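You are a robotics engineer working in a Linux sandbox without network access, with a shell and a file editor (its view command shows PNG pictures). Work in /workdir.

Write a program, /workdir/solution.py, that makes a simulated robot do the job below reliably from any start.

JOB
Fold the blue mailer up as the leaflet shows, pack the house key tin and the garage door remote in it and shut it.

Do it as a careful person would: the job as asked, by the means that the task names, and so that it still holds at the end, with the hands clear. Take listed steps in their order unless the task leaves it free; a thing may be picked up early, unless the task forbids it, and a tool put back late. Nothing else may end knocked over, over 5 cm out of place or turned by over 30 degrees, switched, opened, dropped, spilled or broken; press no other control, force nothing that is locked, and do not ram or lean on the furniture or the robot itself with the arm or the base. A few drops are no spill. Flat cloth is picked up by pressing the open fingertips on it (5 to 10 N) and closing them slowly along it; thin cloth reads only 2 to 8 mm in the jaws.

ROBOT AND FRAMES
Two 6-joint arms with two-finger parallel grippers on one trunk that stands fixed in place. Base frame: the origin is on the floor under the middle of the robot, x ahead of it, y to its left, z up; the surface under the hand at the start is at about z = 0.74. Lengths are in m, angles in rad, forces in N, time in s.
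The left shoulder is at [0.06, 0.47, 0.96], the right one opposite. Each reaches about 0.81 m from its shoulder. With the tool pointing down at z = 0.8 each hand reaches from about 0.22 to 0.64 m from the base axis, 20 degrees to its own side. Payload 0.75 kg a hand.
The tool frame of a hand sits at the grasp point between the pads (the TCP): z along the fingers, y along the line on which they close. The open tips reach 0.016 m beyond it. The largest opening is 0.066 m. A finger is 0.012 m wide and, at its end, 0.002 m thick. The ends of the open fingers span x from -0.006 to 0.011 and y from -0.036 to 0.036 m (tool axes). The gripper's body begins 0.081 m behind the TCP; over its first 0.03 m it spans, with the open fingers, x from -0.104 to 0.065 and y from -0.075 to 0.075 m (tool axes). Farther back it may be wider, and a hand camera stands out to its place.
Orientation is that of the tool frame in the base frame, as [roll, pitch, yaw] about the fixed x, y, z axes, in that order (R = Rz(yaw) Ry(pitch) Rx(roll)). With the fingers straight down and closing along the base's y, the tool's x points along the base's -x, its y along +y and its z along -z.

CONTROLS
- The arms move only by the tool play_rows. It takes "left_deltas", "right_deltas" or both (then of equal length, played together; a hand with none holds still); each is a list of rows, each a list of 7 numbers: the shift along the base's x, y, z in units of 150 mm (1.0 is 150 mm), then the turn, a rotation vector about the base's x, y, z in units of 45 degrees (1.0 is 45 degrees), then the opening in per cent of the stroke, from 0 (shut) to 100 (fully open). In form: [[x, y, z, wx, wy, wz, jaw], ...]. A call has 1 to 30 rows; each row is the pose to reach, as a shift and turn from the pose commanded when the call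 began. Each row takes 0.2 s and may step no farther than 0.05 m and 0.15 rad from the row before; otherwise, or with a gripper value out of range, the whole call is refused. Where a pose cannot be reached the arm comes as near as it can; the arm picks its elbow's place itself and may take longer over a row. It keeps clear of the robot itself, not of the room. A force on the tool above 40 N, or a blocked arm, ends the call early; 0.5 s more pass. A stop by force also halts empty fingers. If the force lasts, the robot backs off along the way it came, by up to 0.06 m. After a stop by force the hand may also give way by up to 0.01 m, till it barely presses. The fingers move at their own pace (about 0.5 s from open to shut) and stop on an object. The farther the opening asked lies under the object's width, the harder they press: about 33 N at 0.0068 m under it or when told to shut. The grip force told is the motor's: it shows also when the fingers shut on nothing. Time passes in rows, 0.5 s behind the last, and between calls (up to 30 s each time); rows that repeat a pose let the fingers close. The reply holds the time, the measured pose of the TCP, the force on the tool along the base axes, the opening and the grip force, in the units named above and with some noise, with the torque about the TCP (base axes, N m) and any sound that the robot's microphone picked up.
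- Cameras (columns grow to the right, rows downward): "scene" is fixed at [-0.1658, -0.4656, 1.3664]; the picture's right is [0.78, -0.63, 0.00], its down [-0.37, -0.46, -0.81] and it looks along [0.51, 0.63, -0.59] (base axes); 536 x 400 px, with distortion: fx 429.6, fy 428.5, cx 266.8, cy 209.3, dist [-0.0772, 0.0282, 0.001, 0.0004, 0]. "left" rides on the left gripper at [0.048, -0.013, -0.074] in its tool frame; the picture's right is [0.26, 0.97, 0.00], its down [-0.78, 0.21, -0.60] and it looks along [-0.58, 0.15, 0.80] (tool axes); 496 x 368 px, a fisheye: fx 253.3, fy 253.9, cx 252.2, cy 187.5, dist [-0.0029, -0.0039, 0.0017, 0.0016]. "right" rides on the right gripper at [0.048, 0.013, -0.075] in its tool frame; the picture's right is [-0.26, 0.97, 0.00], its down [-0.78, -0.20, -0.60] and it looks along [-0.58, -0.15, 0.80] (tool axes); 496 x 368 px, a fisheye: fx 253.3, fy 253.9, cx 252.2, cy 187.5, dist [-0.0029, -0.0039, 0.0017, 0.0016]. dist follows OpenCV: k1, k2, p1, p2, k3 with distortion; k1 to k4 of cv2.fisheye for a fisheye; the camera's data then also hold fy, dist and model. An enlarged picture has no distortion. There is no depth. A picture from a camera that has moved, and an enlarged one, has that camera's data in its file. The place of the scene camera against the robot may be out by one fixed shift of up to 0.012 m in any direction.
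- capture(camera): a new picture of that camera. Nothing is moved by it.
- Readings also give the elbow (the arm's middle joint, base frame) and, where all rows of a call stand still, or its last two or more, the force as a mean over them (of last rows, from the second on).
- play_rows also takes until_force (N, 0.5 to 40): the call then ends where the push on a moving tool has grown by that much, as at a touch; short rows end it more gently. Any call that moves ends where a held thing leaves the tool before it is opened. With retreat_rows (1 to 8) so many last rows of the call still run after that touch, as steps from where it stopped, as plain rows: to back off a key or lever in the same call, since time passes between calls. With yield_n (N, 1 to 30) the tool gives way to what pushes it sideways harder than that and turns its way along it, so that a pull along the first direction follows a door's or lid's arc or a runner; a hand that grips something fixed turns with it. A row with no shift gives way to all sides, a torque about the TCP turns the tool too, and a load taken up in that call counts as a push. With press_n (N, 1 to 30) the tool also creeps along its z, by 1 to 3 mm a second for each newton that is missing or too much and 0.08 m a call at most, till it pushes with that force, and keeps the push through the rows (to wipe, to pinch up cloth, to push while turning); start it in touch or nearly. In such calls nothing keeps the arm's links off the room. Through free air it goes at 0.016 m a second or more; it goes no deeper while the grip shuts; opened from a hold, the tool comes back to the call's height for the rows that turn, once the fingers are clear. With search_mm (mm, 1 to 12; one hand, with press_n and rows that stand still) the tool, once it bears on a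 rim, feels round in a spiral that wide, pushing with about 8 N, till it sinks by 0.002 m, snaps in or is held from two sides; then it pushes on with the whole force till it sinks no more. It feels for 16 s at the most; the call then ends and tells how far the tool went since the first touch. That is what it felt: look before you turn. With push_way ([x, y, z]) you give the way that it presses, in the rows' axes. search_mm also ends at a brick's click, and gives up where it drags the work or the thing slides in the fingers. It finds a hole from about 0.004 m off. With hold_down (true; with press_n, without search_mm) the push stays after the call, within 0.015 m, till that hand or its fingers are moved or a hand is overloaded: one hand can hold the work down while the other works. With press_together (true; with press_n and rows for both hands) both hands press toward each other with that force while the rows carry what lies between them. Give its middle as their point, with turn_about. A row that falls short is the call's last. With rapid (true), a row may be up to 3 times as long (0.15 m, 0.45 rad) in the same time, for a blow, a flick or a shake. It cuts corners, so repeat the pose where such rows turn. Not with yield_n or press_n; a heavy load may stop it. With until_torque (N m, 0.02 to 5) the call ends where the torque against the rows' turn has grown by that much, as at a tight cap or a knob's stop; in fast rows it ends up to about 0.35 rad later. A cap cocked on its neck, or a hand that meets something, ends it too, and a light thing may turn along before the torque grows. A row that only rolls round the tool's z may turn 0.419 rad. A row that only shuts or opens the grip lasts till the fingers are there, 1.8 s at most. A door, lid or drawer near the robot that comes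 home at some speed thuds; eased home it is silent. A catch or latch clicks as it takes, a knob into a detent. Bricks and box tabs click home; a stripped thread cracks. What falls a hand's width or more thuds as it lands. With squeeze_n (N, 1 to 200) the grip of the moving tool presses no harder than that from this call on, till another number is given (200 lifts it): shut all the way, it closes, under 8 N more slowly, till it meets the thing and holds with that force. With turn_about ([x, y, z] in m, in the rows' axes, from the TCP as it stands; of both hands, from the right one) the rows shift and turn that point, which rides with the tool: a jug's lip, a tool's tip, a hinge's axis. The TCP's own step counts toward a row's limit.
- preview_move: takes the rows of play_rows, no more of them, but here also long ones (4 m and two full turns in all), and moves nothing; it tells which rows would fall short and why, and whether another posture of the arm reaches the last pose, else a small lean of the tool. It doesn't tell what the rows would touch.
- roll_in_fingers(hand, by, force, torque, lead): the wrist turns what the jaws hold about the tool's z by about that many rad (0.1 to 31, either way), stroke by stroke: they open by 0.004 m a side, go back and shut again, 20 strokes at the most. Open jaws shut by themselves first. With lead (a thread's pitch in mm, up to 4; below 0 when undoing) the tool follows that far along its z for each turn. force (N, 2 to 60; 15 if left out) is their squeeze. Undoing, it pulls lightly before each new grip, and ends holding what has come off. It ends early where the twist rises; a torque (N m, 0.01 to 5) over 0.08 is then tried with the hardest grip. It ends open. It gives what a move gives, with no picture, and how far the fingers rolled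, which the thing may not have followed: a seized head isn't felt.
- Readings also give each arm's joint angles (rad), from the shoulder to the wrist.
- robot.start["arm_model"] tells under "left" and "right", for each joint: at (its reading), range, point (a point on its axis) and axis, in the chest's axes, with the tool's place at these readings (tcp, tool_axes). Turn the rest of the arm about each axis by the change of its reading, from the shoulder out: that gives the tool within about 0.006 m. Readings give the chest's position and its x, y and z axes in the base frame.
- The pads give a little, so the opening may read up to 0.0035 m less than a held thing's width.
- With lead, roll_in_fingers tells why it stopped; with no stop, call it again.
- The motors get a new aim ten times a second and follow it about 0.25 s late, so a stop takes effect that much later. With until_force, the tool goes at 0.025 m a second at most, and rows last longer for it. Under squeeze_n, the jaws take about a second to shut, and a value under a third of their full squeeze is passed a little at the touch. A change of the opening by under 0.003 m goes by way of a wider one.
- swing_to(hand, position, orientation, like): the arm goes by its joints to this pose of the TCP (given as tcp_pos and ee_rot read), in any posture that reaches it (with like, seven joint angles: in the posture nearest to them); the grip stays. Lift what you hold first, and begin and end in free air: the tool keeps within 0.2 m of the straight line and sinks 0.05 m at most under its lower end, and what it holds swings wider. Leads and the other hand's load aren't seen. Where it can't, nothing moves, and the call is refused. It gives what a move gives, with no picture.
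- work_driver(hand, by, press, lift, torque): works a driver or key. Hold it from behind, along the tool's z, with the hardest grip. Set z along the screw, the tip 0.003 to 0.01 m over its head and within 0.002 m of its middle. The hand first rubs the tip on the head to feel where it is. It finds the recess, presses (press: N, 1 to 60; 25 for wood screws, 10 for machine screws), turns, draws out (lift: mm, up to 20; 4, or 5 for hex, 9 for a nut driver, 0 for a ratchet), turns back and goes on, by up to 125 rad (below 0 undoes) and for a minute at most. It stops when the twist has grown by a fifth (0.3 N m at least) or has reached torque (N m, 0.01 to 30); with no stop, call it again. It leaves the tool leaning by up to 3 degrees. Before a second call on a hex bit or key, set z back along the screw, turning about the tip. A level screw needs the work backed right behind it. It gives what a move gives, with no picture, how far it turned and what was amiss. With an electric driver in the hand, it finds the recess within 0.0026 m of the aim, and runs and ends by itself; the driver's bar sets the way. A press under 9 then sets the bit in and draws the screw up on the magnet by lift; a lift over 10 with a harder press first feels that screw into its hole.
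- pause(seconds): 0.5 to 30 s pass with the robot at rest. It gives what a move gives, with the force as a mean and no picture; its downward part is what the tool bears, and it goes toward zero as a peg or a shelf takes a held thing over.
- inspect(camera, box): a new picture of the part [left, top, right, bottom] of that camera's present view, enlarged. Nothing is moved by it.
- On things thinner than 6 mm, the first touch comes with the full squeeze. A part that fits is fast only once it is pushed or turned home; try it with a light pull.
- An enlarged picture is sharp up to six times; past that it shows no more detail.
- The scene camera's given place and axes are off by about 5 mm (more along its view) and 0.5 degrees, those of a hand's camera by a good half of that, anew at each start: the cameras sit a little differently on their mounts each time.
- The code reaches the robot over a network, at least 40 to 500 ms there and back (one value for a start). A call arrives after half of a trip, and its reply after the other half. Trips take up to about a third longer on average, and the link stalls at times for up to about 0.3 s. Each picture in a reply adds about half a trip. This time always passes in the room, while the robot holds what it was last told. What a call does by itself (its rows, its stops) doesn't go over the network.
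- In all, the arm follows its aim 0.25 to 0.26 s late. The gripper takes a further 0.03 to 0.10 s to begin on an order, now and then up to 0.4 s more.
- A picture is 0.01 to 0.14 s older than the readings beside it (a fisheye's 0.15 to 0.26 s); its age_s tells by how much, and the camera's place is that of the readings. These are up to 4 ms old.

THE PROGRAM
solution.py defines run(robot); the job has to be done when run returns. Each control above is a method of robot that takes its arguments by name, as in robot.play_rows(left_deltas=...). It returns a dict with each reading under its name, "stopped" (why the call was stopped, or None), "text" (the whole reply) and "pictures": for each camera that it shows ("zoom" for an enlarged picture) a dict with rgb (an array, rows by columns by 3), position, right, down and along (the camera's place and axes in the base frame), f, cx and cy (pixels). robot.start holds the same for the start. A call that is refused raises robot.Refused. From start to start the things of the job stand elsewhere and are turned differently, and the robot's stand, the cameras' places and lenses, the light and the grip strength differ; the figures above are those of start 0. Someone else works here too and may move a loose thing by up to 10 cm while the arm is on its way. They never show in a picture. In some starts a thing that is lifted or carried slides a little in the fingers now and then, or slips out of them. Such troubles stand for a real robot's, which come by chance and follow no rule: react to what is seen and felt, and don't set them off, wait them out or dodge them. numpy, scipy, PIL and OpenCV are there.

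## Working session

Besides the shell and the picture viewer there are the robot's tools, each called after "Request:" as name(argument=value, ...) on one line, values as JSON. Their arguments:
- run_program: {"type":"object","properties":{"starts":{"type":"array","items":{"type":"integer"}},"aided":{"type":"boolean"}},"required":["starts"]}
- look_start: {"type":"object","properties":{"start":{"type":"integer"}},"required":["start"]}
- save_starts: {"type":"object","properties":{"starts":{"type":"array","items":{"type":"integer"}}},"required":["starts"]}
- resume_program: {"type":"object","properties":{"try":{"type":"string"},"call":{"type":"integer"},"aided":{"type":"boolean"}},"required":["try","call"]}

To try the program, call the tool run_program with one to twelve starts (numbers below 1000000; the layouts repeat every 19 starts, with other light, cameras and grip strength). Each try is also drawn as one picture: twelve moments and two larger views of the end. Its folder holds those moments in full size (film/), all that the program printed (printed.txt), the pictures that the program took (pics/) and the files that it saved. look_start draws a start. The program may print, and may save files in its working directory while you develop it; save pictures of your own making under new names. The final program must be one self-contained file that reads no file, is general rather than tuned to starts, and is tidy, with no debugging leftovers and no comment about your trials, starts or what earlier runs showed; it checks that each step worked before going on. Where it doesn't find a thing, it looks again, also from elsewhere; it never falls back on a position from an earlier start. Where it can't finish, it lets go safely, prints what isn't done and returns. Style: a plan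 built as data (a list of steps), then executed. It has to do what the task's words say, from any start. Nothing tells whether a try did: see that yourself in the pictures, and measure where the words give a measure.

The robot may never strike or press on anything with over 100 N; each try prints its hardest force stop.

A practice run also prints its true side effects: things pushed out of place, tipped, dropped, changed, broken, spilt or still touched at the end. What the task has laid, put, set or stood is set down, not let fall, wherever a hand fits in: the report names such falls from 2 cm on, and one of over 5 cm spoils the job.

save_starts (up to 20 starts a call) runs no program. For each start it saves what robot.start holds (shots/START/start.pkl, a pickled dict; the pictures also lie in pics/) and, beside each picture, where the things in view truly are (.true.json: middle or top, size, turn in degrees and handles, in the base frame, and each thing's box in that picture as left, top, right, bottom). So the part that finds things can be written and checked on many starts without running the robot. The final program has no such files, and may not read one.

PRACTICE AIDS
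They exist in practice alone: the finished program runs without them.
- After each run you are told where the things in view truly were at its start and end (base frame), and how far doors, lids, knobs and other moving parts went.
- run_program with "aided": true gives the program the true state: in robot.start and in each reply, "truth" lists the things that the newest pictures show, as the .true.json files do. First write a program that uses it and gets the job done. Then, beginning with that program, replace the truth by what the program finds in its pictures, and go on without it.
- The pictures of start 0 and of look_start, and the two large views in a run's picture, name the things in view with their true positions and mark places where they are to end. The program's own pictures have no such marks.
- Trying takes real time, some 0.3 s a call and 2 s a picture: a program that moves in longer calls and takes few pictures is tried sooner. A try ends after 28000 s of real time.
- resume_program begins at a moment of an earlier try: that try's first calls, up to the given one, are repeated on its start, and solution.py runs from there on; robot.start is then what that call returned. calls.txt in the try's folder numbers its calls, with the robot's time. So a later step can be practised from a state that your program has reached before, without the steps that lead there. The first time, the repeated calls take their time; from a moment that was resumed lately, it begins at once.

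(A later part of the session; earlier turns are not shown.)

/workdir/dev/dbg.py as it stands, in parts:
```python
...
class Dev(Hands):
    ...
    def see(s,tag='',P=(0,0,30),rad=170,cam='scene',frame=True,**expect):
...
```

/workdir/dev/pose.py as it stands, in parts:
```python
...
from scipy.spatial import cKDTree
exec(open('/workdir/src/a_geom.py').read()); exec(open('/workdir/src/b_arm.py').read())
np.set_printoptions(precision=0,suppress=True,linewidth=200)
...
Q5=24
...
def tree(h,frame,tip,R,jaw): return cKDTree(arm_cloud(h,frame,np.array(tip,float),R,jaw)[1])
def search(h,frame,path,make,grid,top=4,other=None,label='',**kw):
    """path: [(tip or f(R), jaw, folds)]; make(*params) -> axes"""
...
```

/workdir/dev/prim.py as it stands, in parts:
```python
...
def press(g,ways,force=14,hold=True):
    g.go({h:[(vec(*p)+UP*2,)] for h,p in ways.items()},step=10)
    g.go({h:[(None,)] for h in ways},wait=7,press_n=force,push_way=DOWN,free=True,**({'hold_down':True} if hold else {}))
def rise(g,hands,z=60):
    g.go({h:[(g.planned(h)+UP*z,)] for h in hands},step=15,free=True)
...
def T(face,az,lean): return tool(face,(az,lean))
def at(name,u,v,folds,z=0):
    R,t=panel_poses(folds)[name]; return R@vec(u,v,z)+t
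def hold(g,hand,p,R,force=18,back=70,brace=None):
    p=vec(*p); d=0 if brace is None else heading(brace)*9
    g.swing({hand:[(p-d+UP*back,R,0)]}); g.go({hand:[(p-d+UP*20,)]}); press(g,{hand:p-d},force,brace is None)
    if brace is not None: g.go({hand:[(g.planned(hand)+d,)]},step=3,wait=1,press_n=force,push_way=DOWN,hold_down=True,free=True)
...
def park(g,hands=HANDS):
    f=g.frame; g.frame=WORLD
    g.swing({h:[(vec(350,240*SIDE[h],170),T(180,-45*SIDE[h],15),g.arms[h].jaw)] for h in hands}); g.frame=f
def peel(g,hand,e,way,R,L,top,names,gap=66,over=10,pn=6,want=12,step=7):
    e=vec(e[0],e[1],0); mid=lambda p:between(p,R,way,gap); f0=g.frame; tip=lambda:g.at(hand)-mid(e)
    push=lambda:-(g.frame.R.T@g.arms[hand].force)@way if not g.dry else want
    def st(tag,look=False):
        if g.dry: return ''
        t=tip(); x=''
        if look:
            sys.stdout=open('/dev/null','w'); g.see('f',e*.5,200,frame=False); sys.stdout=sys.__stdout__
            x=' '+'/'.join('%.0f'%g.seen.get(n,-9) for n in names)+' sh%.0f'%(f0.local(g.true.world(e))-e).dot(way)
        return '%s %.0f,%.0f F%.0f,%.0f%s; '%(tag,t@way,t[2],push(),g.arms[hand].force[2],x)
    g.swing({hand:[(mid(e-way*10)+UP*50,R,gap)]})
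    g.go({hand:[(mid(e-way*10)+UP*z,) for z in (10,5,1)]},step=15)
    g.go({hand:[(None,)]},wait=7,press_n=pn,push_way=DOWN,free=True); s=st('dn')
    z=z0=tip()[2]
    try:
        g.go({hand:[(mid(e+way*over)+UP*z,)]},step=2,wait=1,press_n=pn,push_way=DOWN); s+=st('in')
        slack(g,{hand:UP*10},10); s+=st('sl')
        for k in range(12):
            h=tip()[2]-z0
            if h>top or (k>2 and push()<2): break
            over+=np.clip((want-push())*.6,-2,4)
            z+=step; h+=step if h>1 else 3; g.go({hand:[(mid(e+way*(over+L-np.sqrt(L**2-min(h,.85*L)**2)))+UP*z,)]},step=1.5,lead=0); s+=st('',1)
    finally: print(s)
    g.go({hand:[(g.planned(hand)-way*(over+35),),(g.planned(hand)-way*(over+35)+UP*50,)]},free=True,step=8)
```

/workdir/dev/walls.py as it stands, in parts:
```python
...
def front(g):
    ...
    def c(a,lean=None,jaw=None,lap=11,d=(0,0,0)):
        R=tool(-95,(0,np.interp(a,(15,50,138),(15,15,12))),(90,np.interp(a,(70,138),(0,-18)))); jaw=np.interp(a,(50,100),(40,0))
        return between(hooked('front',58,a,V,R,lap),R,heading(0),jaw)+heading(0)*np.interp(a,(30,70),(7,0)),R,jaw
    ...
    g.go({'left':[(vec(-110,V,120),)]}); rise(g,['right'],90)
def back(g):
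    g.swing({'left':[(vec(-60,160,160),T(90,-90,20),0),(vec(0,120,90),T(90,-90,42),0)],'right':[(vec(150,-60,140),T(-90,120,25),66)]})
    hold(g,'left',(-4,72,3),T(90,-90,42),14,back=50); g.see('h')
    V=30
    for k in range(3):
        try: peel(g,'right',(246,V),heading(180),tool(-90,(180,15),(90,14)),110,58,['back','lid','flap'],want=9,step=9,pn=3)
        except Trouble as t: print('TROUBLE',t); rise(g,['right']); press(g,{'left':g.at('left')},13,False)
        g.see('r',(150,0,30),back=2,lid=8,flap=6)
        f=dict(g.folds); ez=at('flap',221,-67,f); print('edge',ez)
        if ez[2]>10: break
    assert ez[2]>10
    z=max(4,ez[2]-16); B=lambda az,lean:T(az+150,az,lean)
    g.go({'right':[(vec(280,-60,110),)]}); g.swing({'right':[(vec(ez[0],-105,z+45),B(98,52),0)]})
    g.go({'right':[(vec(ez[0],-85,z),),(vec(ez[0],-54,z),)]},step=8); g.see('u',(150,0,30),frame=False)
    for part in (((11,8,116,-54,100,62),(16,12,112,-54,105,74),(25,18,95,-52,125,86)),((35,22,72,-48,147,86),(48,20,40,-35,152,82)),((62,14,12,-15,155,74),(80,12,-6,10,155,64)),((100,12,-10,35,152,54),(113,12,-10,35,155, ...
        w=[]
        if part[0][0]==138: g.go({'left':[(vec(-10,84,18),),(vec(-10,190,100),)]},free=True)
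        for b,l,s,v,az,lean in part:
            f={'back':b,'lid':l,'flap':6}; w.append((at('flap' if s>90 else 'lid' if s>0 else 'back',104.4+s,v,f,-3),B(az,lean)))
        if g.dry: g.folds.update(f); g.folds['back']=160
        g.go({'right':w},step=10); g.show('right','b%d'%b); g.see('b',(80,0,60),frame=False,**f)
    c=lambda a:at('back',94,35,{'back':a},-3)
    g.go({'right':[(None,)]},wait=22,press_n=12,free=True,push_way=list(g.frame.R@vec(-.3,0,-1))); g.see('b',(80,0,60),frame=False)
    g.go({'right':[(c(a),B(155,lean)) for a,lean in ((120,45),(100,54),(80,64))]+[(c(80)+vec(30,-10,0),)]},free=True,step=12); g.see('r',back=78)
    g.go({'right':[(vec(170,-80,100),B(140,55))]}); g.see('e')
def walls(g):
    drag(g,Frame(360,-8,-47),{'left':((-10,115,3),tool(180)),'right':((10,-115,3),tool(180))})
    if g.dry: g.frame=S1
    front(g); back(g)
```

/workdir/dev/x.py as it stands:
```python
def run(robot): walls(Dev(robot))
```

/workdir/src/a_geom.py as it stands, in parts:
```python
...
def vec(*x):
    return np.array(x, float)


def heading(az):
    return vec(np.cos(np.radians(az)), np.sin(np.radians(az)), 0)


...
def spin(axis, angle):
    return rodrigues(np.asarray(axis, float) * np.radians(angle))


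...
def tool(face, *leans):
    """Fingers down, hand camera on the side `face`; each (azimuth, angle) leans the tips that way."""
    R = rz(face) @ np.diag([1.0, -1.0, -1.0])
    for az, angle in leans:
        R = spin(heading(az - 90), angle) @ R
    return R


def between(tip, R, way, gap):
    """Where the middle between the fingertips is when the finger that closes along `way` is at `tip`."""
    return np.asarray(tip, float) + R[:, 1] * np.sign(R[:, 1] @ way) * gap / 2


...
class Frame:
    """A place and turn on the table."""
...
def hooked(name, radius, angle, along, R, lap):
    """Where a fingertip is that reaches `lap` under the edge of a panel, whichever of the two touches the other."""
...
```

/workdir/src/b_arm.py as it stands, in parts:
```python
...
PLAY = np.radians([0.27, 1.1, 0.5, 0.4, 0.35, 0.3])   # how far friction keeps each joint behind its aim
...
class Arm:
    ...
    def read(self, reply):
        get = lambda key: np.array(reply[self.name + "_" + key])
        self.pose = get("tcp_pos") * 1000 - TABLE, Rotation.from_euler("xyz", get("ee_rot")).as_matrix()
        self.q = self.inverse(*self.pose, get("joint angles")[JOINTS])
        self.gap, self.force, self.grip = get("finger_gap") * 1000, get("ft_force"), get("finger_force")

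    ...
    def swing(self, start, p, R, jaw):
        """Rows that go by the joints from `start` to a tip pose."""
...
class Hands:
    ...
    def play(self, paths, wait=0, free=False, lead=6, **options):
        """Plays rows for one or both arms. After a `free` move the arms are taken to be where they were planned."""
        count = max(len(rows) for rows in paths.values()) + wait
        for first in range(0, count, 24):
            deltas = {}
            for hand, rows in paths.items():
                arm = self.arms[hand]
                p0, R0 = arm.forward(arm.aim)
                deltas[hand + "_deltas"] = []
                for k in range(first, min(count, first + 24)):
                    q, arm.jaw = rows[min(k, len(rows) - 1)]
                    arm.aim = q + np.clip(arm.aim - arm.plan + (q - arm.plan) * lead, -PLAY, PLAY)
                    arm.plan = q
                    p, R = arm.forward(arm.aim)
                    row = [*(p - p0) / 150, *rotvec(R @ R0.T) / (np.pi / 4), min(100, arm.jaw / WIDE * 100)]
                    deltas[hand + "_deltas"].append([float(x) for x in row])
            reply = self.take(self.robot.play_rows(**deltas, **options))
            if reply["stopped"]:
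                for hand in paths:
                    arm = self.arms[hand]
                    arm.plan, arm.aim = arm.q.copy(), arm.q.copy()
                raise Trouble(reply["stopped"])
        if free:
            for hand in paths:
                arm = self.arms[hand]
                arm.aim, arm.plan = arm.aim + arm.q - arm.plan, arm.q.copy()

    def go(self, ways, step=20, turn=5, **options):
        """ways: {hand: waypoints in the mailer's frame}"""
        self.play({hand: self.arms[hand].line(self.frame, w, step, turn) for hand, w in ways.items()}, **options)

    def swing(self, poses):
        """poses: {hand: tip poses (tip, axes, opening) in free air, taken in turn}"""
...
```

View /workdir/runs/039_start11/film.png

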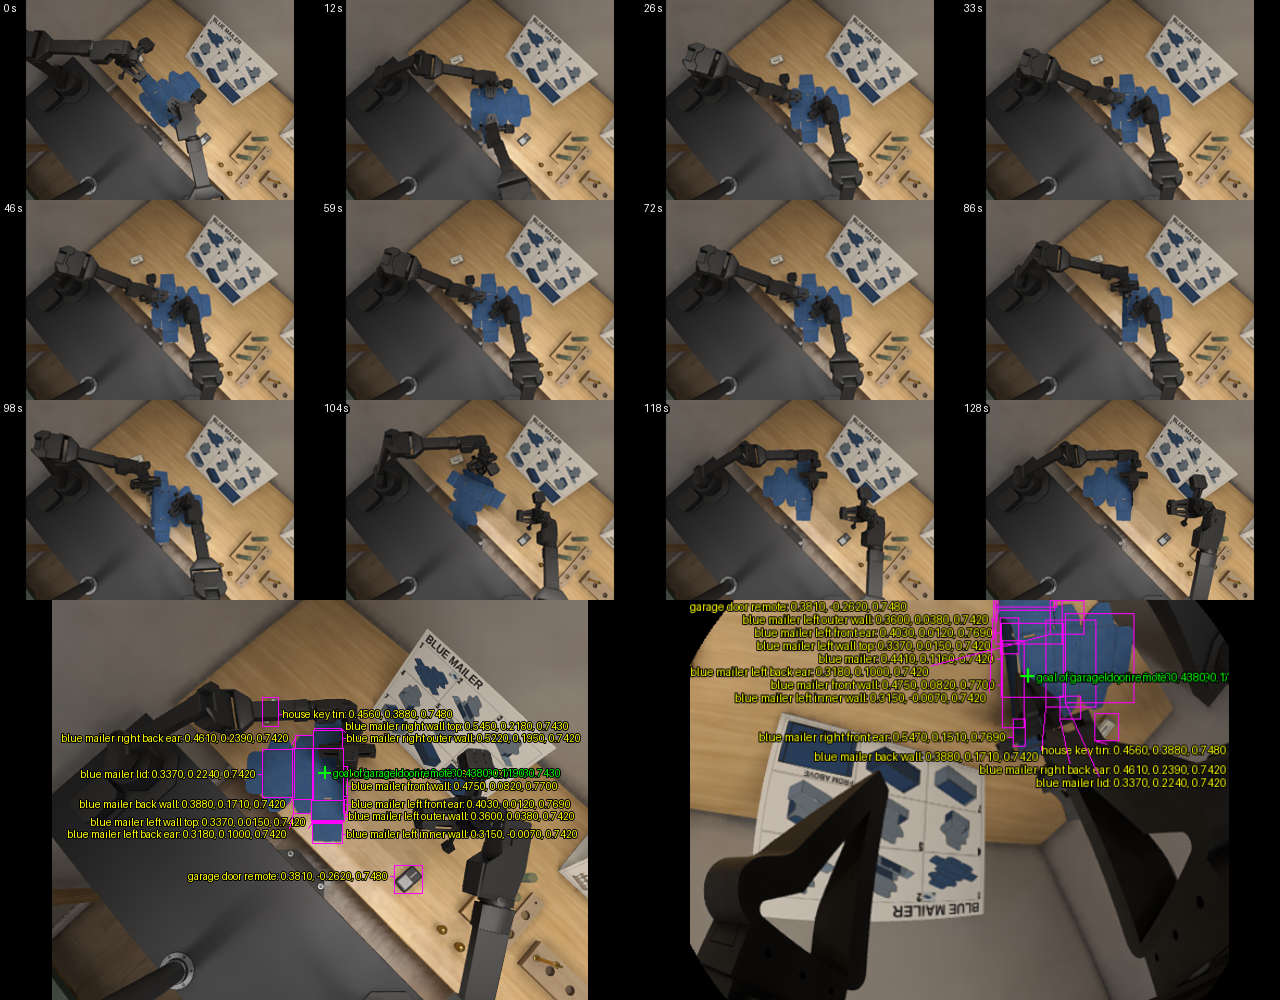

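```bash
cd /workdir
sed -i "s/jaw=np.interp(a,(50,100),(40,0))/jaw=np.interp(a,(50,100),(40,28))/" dev/walls.py; ./mk dev/prim.py dev/walls.py dev/x.py; python3 dev/dry.py 2>&1 | grep -v '^$\|finger/front' | cut -c1-150 | tail
```

```text
#14 peel:426 (8 rows)  l q[ 58  32 105  -6  27 115] q5min 27 
#28 front:458 (8 rows)  l.finger/r.cube=-6@1
edge [219. -67.  25.]
#52 back:473 (11 rows)  r.finger/flap=2@11
#57 back:476 (8 rows)  l.finger/LW=2@1
time 144 s, 61 calls
```

Request:
run_program(starts=[11], aided=true)

```text
start 11: the program crashed; ended at 190 s after 110 calls; force stops 0; side effects: keybox left side is still touched; picture: runs/040_start11/film.png
truly, at the start (base frame, m): blue mailer middle [0.37, 0.053, 0.741], turned -97.0 degrees; house key tin middle [0.443, 0.358, 0.748], turned 157.0 degrees; blue mailer inside top [0.373, 0.052, 0.743], turned -97.0 degrees; garage door remote middle [0.381, -0.262, 0.748], turned -5.0 degrees; blue mailer right wall top middle [0.353, -0.091, 0.741], turned to -0.0 degrees (shut 90.0, open 0.0); blue mailer right outer wall middle [0.356, -0.059, 0.741], turned to -0.0 degrees (shut 90.0, open 0.0); blue mailer right inner wall middle [0.349, -0.122, 0.741], turned to -0.0 degrees (shut 90.0, open 0.0); blue mailer right front ear middle [0.284, -0.038, 0.741], turned to -0.0 degrees (shut 90.0, open 0.0); blue mailer right back ear middle [0.431, -0.055, 0.741], turned to 0.0 degrees (shut 90.0, open 0.0); blue mailer front wall middle [0.295, 0.062, 0.741], turned to 0.0 degrees (shut 90.0, open 0.0); blue mailer back wall middle [0.445, 0.044, 0.741], turned to -0.0 degrees (shut 90.0, open 0.0); blue mailer right lid wing middle [0.507, -0.057, 0.741], turned to 0.0 degrees (shut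 90.0, open 0.0); blue mailer lid middle [0.518, 0.035, 0.741], turned to -0.0 degrees (shut 90.0, open 0.0); blue mailer left front ear middle [0.308, 0.161, 0.741], turned to -0.0 degrees (shut 90.0, open 0.0); blue mailer left outer wall middle [0.383, 0.164, 0.741], turned to -0.0 degrees (shut 90.0, open 0.0); blue mailer left wall top middle [0.387, 0.197, 0.741], turned to -0.0 degrees (shut 90.0, open 0.0)
truly, at the end (base frame, m): blue mailer middle [0.37, 0.005, 0.742], turned -139.0 degrees; house key tin middle [0.443, 0.358, 0.748], turned 157.0 degrees; blue mailer inside top [0.373, 0.002, 0.743], turned -139.0 degrees; garage door remote middle [0.381, -0.262, 0.748], turned -5.0 degrees; blue mailer left outer wall middle [0.456, 0.079, 0.741], turned to 0.2 degrees (shut 90.0, open 0.0); blue mailer left wall top middle [0.48, 0.1, 0.742], turned to 0.3 degrees (shut 90.0, open 0.0); blue mailer left front ear middle [0.409, 0.112, 0.768], turned to -20.9 degrees (shut 90.0, open 0.0); blue mailer left back ear middle [0.494, 0.014, 0.742], turned to 0.4 degrees (shut 90.0, open 0.0); blue mailer left inner wall middle [0.504, 0.12, 0.742], turned to -0.0 degrees (shut 90.0, open 0.0); blue mailer tuck flap middle [0.513, -0.161, 0.742], turned to -0.0 degrees (shut 90.0, open 0.0); blue mailer front wall middle [0.339, 0.042, 0.77], turned to 86.7 degrees (shut 90.0, open 0.0); blue mailer back wall middle [0.42, -0.052, 0.742], turned to 0.0 degrees (shut 90.0, open 0.0); blue mailer left lid wing middle [0.538, -0.048, 0.742], turned to 0.1 degrees (shut 90.0, open 0.0); blue mailer lid middle [0.468, -0.108, 0.742], turned to 0.1 degrees (shut 90.0, open 0.0); blue mailer right lid wing middle [0.397, -0.168, 0.742], turned to 0.1 degrees (shut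 90.0, open 0.0); blue mailer right front ear middle [0.26, -0.017, 0.769], turned to -20.9 degrees (shut 90.0, open 0.0)
truly, parts that move: blue mailer right wall top turns from 90 (shut) to 0 (open) degrees: -0 at the start, -0 to 0.5 on the way, 0.3 at the end; blue mailer right outer wall turns from 90 (shut) to 0 (open) degrees: -0 at the start, -0.1 to 0.6 on the way, 0 at the end; blue mailer right inner wall turns from 90 (shut) to 0 (open) degrees: -0 at the start, -0 to -0 on the way, -0 at the end; blue mailer right front ear turns from 90 (shut) to 0 (open) degrees: -0 at the start, -46.4 to 0.2 on the way, -20.9 at the end; blue mailer right back ear turns from 90 (shut) to 0 (open) degrees: 0 at the start, 0 to 0.4 on the way, 0.4 at the end; blue mailer front wall turns from 90 (shut) to 0 (open) degrees: 0 at the start, 0 to 151.8 on the way, 86.7 at the end; blue mailer back wall turns from 90 (shut) to 0 (open) degrees: -0 at the start, -0 to 0.3 on the way, 0 at the end; blue mailer right lid wing turns from 90 (shut) to 0 (open) degrees: 0 at the start, 0 to 0.1 on the way, 0.1 at the end
#7 01drag  @364,5,-41
#13 02h  @366,9,-42
dn -9,-2 F5,6; in -1,-2 F14,4; sl 0,-1 F9,-1;  0,0 F8,-4 2 sh4;  1,4 F9,-4 7 sh4;  2,9 F10,-5 11 sh4;  9,22 F-2,-3 1 sh5; 
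#28 07r  @372,8,-42
dn -15,-1 F-2,2; in 0,-2 F17,6; sl 3,-0 F14,-1;  3,0 F6,-4 3 sh6;  3,6 F10,-5 9 sh6;  4,11 F11,-4 14 sh6;  7,19 F8,-5 23 sh7;  13,31 F12,0 37 sh7; 
#45 13r front=14 @378,6,-43
#46 low l [-101.2   42.2    9. ] lag [-4.4  4.  -0.2] F [ 0 -1  2] gap 39.5
#48 under l [-83.6  40.9   6.6] lag [-6.8  2.7 -2.6] F [-7  1 -2] gap 40.8
#49 138 l [-4.5 40.8 33.9] lag [-5.6  1.1 -3.3] F [-13   1   6] gap 29.0
#50 14f front=139 LFE=-7 RFE=-7 @378,6,-43
#51 pressed l [ 2.  40.6 25.2] lag [0. 0. 0.] F [-12   4   9] gap 28.8
#52 15f front=152 LFE=-46 RFE=-46 @378,6,-43
#54 16r front=87 LFE=-21 RFE=-21 @378,6,-43
#63 17h  @374,0,-43
dn -10,1 F-2,5; in -5,1 F9,5; sl 0,1 F5,5;  1,1 F7,0 0/-0/-0 sh-0;  2,1 F7,-3 0/-0/-0 sh1;  17,9 F3,-2 0/-0/-0 sh2;  22,18 F2,-2 0/-0/-0 sh1;  28,27 F3,-2 0/-0/-0 sh1;  34,36 F2,-2 0/-0/-0 sh0;  42,45 F1,-2 0/-0/-0 sh0; 
#84 25r  @373,1,-46
edge [221. -67.   0.]
dn -12,1 F-3,8; in 2,1 F6,3; sl 2,0 F2,4;  2,1 F7,2 0/-0/-0 sh1;  3,0 F7,-3 0/-0/-0 sh2;  19,8 F2,-2 0/0/-0 sh3; 
#97 29r  @372,4,-48
edge [221. -67.   0.]
dn -12,1 F-1,8; in 1,1 F5,4; sl 2,1 F5,1;  2,1 F6,-1 0/0/-0 sh0;  17,5 F2,-3 0/0/-0 sh2;  22,14 F2,-3 0/0/-0 sh2; 
#110 33r  @370,5,-49
edge [221.  -67.    0.2]
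Traceback (most recent call last):
  File "solution.py", line 489, in run
    def run(robot): walls(Dev(robot))
                    ~~~~~^^^^^^^^^^^^
  File "solution.py", line 488, in walls
    front(g); back(g)
              ~~~~^^^
  File "solution.py", line 470, in back
    assert ez[2]>10
           ^^^^^^^^
AssertionError
```

```bash
cd /workdir
cat > /tmp/s.py <<'E'
exec(open('/workdir/dev/pose.py').read()); Q5=24
F=Frame(376,5,-43); fo={'front':87,'left front ear':-21,'right front ear':-21}
for p in ((10,0,3),(15,-10,3),(10,10,3)): search('left',F,[(p,0,fo),(vec(*p)+[0,0,70],0,fo)],T,[range(-180,180,30),range(-120,60,20),(8,14,20,26)],label=str(p))
for V in (-30,-15,0): search('right',F,[(lambda R,p=p:between(p,R,heading(180),60),60,fo) for p in (vec(256,V,2),vec(256,V,55),vec(215,V,55))],lambda f,l,s:tool(f,(180,l),(90,s)),[(-90,90),(18,24),(0,6)],label=str(V))
E
python3 /tmp/s.py
```

```text
(10, 0, 3) (-180, -80, 8) 26 front@d87#0; (-180, -60, 8) 25 front@d87#0; (-90, -100, 8) 24 q2#0; (90, -100, 8) 24 q2#0
(15, -10, 3) (-180, -80, 8) 27 q2#0; (-180, -60, 8) 24 front@d87#0; (-90, -80, 8) 24 front@d88#0; (90, -80, 8) 24 front@d88#0
(10, 10, 3) (-180, -80, 8) 26 front@d87#0; (-90, -100, 8) 26 q2#0; (90, -100, 8) 26 q2#0; (-180, -100, 8) 26 q2#0
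-30 (-90, 18, 6) 40 table#0; (-90, 24, 6) 33 q2#0; (-90, 18, 0) 26 q2#0; (90, 24, 6) 18 q6#2
-15 (-90, 18, 6) 31 q2#0; (-90, 24, 6) 22 q2#0; (90, 24, 6) 16 q6#2; (-90, 18, 0) 13 q2#0
0 (-90, 18, 6) 19 q2#0; (90, 18, 6) 11 q6#2; (90, 24, 6) 9 q2#0; (-90, 24, 6) 9 q2#0
```

```bash
cd /workdir; python3 - <<'E'
s=open('dev/walls.py').read()
i=s.index('def back(g)'); j=s.index("    z=max(4,ez[2]-16)")
s=s[:i]+'''def back(g):
    park(g,['right']); g.swing({'left':[(vec(-40,20,140),T(180,-80,10),0)]})
    hold(g,'left',(12,-8,3),T(180,-80,10),13,back=110); g.see('h')
    V=-25
    g.swing({'right':[(vec(200,-90,120),tool(-90,(180,18)),60)]})
    for k in range(3):
        try: peel(g,'right',(246,V),heading(180),tool(-90,(180,18)),110,58,['back','lid','flap'],gap=60,want=9,step=9,pn=3)
        except Trouble as t: print('TROUBLE',t); rise(g,['right']); press(g,{'left':g.at('left')},13,False)
        g.see('r',(150,0,30),back=2,lid=8,flap=6)
        f=dict(g.folds); ez=at('flap',221,-67,f); print('edge',ez)
        if ez[2]>8: break
    assert ez[2]>8
    rise(g,['left'],90); g.swing({'left':[(vec(0,100,110),T(90,-90,30),0)]})
    hold(g,'left',(-2,70,3),T(90,-90,42),16,back=50); g.see('h')
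    ez=at('flap',221,-67,g.folds)
'''+s[j:]
open('dev/walls.py','w').write(s)
p=open('dev/prim.py').read()
p=p.replace("if h>top or (k>2 and push()<2): break","if h>top or (k>1 and push()<3.5): break")
open('dev/prim.py','w').write(p)
E
./mk dev/prim.py dev/walls.py dev/x.py; python3 dev/dry.py 28 2>&1 | grep -v '^$\|finger/front' | cut -c1-150 | tail
cat > dev/x.py <<'E'
def run(robot):
    g=Dev(robot); g.arms['left'].jaw=28; g.arms['right'].jaw=0; g.see('s')
    g.go({'left':[(vec(-110,40,120),)]}); rise(g,['right'],90); back(g)
E
./mk dev/prim.py dev/walls.py dev/x.py
```

```text
edge [219. -67.  25.]
#59 back:477 (11 rows)  r.finger/flap=2@11
#64 back:480 (9 rows)  l.finger/LW=2@3 l.bar/LW=0@1 l.wrist/LW=-0@1
time 159 s, 68 calls
```

Request:
resume_program(try="040_start11", call=54, aided=true)

```text
start 11: the program crashed; ended at 183 s after 58 calls; force stops 0; side effects: keybox is still touched; picture: runs/041_start11/film.png
truly, at the start (base frame, m): blue mailer middle [0.37, 0.053, 0.741], turned -97.0 degrees; house key tin middle [0.443, 0.358, 0.748], turned 157.0 degrees; blue mailer inside top [0.373, 0.052, 0.743], turned -97.0 degrees; garage door remote middle [0.381, -0.262, 0.748], turned -5.0 degrees; blue mailer right wall top middle [0.353, -0.091, 0.741], turned to -0.0 degrees (shut 90.0, open 0.0); blue mailer right outer wall middle [0.356, -0.059, 0.741], turned to -0.0 degrees (shut 90.0, open 0.0); blue mailer right inner wall middle [0.349, -0.122, 0.741], turned to -0.0 degrees (shut 90.0, open 0.0); blue mailer right front ear middle [0.284, -0.038, 0.741], turned to -0.0 degrees (shut 90.0, open 0.0); blue mailer right back ear middle [0.431, -0.055, 0.741], turned to 0.0 degrees (shut 90.0, open 0.0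); blue mailer front wall middle [0.295, 0.062, 0.741], turned to 0.0 degrees (shut 90.0, open 0.0); blue mailer back wall middle [0.445, 0.044, 0.741], turned to -0.0 degrees (shut 90.0, open 0.0); blue mailer right lid wing middle [0.507, -0.057, 0.741], turned to 0.0 degrees (shut 90.0, open 0.0); blue mailer lid middle [0.518, 0.035, 0.741], turned to -0.0 degrees (shut 90.0, open 0.0); blue mailer left front ear middle [0.308, 0.161, 0.741], turned to -0.0 degrees (shut 90.0, open 0.0); blue mailer left outer wall middle [0.383, 0.164, 0.741], turned to -0.0 degrees (shut 90.0, open 0.0); blue mailer left wall top middle [0.387, 0.197, 0.741], turned to -0.0 degrees (shut 90.0, open 0.0)
truly, at the end (base frame, m): blue mailer middle [0.368, -0.002, 0.741], turned -135.0 degrees; house key tin middle [0.443, 0.358, 0.748], turned 157.0 degrees; blue mailer inside top [0.37, -0.004, 0.743], turned -135.0 degrees; garage door remote middle [0.381, -0.262, 0.748], turned -5.0 degrees; blue mailer back wall middle [0.421, -0.055, 0.742], turned to 0.5 degrees (shut 90.0, open 0.0); blue mailer front wall middle [0.315, 0.052, 0.742], turned to 0.2 degrees (shut 90.0, open 0.0); blue mailer left outer wall middle [0.447, 0.078, 0.742], turned to 0.1 degrees (shut 90.0, open 0.0); blue mailer left back ear middle [0.491, 0.016, 0.742], turned to 0.2 degrees (shut 90.0, open 0.0); blue mailer right outer wall middle [0.288, -0.081, 0.741], turned to 0.0 degrees (shut 90.0, open 0.0); blue mailer right back ear middle [0.348, -0.124, 0.742], turned to 0.1 degrees (shut 90.0, open 0.0); blue mailer lid middle [0.473, -0.108, 0.742], turned to -0.8 degrees (shut 90.0, open 0.0); blue mailer left front ear middle [0.387, 0.121, 0.742], turned to 0.2 degrees (shut 90.0,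 open 0.0); blue mailer tuck flap middle [0.522, -0.158, 0.742], turned to 0.7 degrees (shut 90.0, open 0.0); blue mailer right front ear middle [0.244, -0.019, 0.742], turned to 0.1 degrees (shut 90.0, open 0.0); blue mailer left wall top middle [0.47, 0.1, 0.742], turned to 0.3 degrees (shut 90.0, open 0.0); blue mailer right wall top middle [0.265, -0.103, 0.742], turned to 0.3 degrees (shut 90.0, open 0.0)
truly, parts that move: blue mailer right wall top turns from 90 (shut) to 0 (open) degrees: -0 at the start, -0 to 0.5 on the way, 0.3 at the end; blue mailer right outer wall turns from 90 (shut) to 0 (open) degrees: -0 at the start, -0.1 to 0.5 on the way, 0 at the end; blue mailer right inner wall turns from 90 (shut) to 0 (open) degrees: -0 at the start, -0 to -0 on the way, -0 at the end; blue mailer right front ear turns from 90 (shut) to 0 (open) degrees: -0 at the start, -0 to 0.1 on the way, 0.1 at the end; blue mailer right back ear turns from 90 (shut) to 0 (open) degrees: 0 at the start, 0 to 0.1 on the way, 0.1 at the end; blue mailer front wall turns from 90 (shut) to 0 (open) degrees: 0 at the start, 0 to 12.1 on the way, 0.2 at the end; blue mailer back wall turns from 90 (shut) to 0 (open) degrees: -0 at the start, -0 to 7.7 on the way, 0.5 at the end; blue mailer right lid wing turns from 90 (shut) to 0 (open) degrees: 0 at the start, 0 to 0.1 on the way, 0.1 at the end
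#1 01s  @375,6,-43
#10 02h  @368,0,-43
dn -7,-1 F-0,6; in -4,-1 F10,5; sl 0,-1 F6,2;  1,-1 F9,1 0/-0/-0 sh-1;  1,1 F9,-2 0/0/-0 sh-0;  1,9 F6,-2 2/2/0 sh-0;  2,19 F8,-3 3/4/1 sh-0;  3,28 F9,-2 4/5/2 sh-0;  5,38 F8,-2 5/7/3 sh-0;  7,46 F10,-1 6/9/4 sh-0;  29,52 F2,-1 0/0/0 sh-0; 
#34 11r  @368,-2,-44
edge [221.  -67.    1.3]
dn -9,-0 F0,6; in -0,-1 F7,7; sl 2,-1 F5,0;  2,-1 F6,-3 0/0/0 sh0;  2,5 F9,-3 1/1/0 sh0;  3,15 F8,-2 3/3/0 sh0;  4,23 F8,-1 4/4/1 sh0;  6,32 F8,-0 5/6/2 sh0;  8,42 F10,-2 6/8/3 sh1;  11,51 F8,-0 7/11/5 sh1;  15,63 F10,0 8/14/7 sh1; 
#57 20r back=0 flap=1 lid=-1 @368,-2,-45
edge [221.  -67.    0.2]
Traceback (most recent call last):
  File "solution.py", line 495, in run
    g.go({'left':[(vec(-110,40,120),)]}); rise(g,['right'],90); back(g)
                                                                ~~~~^^^
  File "solution.py", line 466, in back
    try: peel(g,'right',(246,V),heading(180),tool(-90,(180,18)),110,58,['back','lid','flap'],gap=60,want=9,step=9,pn=3)
         ~~~~^^^^^^^^^^^^^^^^^^^^^^^^^^^^^^^^^^^^^^^^^^^^^^^^^^^^^^^^^^^^^^^^^^^^^^^^^^^^^^^^^^^^^^^^^^^^^^^^^^^^^^^^^^
  File "solution.py", line 424, in peel
    g.swing({hand:[(mid(e-way*10)+UP*50,R,gap)]})
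    ~~~~~~~^^^^^^^^^^^^^^^^^^^^^^^^^^^^^^^^^^^^^^
  File "solution.py", line 302, in swing
    self.play(paths, free=True)
    ~~~~~~~~~^^^^^^^^^^^^^^^^^^
  File "solution.py", line 279, in play
    reply = self.take(self.robot.play_rows(**deltas, **options))
                      ~~~~~~~~~~~~~~~~~~~~^^^^^^^^^^^^^^^^^^^^^
Refused: row 1 steps farther than a row can; nothing moved
```

```bash
cd /workdir
python3 - <<'E'
s=open('src/b_arm.py').read()
s=s.replace("arm.aim = q + np.clip(arm.aim - arm.plan + (q - arm.plan) * lead, -PLAY, PLAY)","shift = np.clip((q - arm.plan) * lead, -0.7 * PLAY, 0.7 * PLAY)\n                    arm.aim = q + np.clip(arm.aim - arm.plan + shift, -PLAY, PLAY)")
open('src/b_arm.py','w').write(s)
E
cat > /tmp/s.py <<'E'
exec(open('/workdir/dev/pose.py').read()); Q5=24
F=Frame(376,5,-43)
# holder on the back wall while the base is lifted (emulated by a tilted frame: only check arms + table)
def lifted(b,f,R,j):
    E=spin((0,1,0),b); c=vec(46.5,0,1.5); return between(c+E@(hooked('front',58,f,40,E.T@R,11)-c),R,heading(0),j)
R=tool(-95,(0,18)); O=[tree('left',F,lifted(b,f,R,30),R,30) for b,f in ((0,15),(35,20),(62,25))]
for p in ((64,10,3),(64,25,3)): search('right',F,[(p,0,{})]*3,T,[range(-180,180,30),range(90,200,15),(14,22,30)],other=O,label=str(p))
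fo=lambda b,l:{'front':87,'back':b,'lid':l}
Rh=T(90,-90,42); H=tree('left',F,(-2,70,3),Rh,0)
for b,l,s,v in ((24,0,60,-55),(24,0,30,-55),(40,14,30,-50),(40,10,12,-45),(55,10,12,-40),(55,8,-8,-40),(75,8,-10,-35),(95,8,-10,-35),(115,8,-10,-35),(150,8,-10,-35)):
    search('right',F,[(at('lid' if s>0 else 'back',104.4+s,v,fo(b,l),-3),0,fo(b,l))],lambda f,az,le:T(az+f,az,le),[(90,120,150,180,210,270),range(100,181,16),range(35,95,11)],other=H if b<120 else None,label=str((b,l,s,v)),top=3,near=20)
E
python3 /tmp/s.py
```

```text
(64, 10, 3) (120, 150, 22) 34 back@d19#0; (120, 165, 22) 33 q2#0; (120, 135, 22) 30 other#2; (150, 150, 30) 29 table#0
(64, 25, 3) (120, 150, 22) 31 other#2; (120, 135, 22) 30 other#2; (150, 150, 30) 28 other#2; (120, 135, 30) 26 back@d19#0
(24, 0, 60, -55) (120, 116, 35) -2 right wing@d25#0; (90, 100, 57) -3 right wing@d25#0; (90, 116, 35) -3 right wing@d25#0
(24, 0, 30, -55) (120, 116, 35) -2 right wing@d25#0; (90, 100, 57) -3 right wing@d25#0; (90, 116, 35) -3 right wing@d25#0
(40, 14, 30, -50) (150, 164, 79) 9 lid@d25#0; (180, 180, 68) 6 lid@d25#0; (180, 164, 79) 4 table#0
(40, 10, 12, -45) (180, 180, 68) -1 flap@d111#0; (90, 100, 57) -3 lid@d25#0; (90, 116, 35) -3 lid@d25#0
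(55, 10, 12, -40) (180, 164, 68) 11 lid@d25#0; (150, 164, 68) 9 lid@d25#0; (120, 148, 68) 8 table#0
(55, 8, -8, -40) (150, 164, 68) 2 flap@d111#0; (210, 164, 68) -1 table#0; (210, 180, 68) -1 table#0
(75, 8, -10, -35) (90, 180, 57) 17 flap@d88#0; (270, 180, 57) 17 flap@d88#0; (120, 180, 57) 17 flap@d88#0
(95, 8, -10, -35) (150, 164, 57) 38 table#0; (90, 180, 46) 35 flap@d88#0; (180, 180, 46) 34 flap@d111#0
(115, 8, -10, -35) (150, 164, 46) 47 other#0; (180, 164, 46) 45 lid@d50#0; (180, 180, 35) 43 lid@d25#0
(150, 8, -10, -35) (150, 164, 35) 53 table#0; (180, 164, 35) 53 table#0; (180, 180, 35) 49 q2#0
```

```bash
cd /workdir && ls
```

```text
dev
mk
pics
runs
shots
solution.py
src
start0
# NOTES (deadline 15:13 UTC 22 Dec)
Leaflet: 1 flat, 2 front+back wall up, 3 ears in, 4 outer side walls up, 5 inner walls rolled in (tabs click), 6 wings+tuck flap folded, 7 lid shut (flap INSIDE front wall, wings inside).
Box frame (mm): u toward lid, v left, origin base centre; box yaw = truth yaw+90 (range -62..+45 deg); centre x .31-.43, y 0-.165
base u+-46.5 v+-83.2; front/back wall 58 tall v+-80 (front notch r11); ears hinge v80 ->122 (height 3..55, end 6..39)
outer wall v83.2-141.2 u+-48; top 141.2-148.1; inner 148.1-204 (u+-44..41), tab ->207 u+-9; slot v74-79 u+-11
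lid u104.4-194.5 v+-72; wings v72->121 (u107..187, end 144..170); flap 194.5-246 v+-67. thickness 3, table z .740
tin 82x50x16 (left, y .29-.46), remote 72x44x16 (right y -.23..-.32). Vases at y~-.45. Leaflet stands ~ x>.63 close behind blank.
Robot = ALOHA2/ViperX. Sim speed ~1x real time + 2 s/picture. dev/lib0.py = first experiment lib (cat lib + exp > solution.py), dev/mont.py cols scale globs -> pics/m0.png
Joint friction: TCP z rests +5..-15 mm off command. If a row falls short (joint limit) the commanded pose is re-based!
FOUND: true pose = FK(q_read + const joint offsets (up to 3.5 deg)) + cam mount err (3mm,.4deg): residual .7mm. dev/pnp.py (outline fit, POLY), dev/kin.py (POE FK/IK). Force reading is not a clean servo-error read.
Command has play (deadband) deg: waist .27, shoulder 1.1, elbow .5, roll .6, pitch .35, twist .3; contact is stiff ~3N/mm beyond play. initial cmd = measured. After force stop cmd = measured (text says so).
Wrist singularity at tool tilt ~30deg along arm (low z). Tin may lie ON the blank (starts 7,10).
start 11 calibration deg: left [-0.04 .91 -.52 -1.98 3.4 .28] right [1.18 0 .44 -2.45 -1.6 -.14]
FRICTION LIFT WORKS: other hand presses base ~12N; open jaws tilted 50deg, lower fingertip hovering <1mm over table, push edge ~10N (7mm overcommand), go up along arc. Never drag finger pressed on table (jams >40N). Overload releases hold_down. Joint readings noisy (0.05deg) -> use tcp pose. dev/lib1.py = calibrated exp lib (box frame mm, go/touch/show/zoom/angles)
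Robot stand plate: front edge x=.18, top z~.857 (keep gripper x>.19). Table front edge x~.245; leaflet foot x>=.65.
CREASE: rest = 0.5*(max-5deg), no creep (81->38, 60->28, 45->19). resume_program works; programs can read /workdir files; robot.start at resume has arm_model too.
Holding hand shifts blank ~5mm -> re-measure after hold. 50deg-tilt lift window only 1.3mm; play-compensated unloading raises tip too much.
Hinge limit ~140deg. rest 72 after brief 139, 77/80/82 after repeated pressing at limit; 15s hold at 66-75deg adds 3deg. Reverse bending also sets (0.5*(d-5)). Base must be held near the hinge or finger friction lifts it. Replays of long contact sequences diverge (resume inexact).
```

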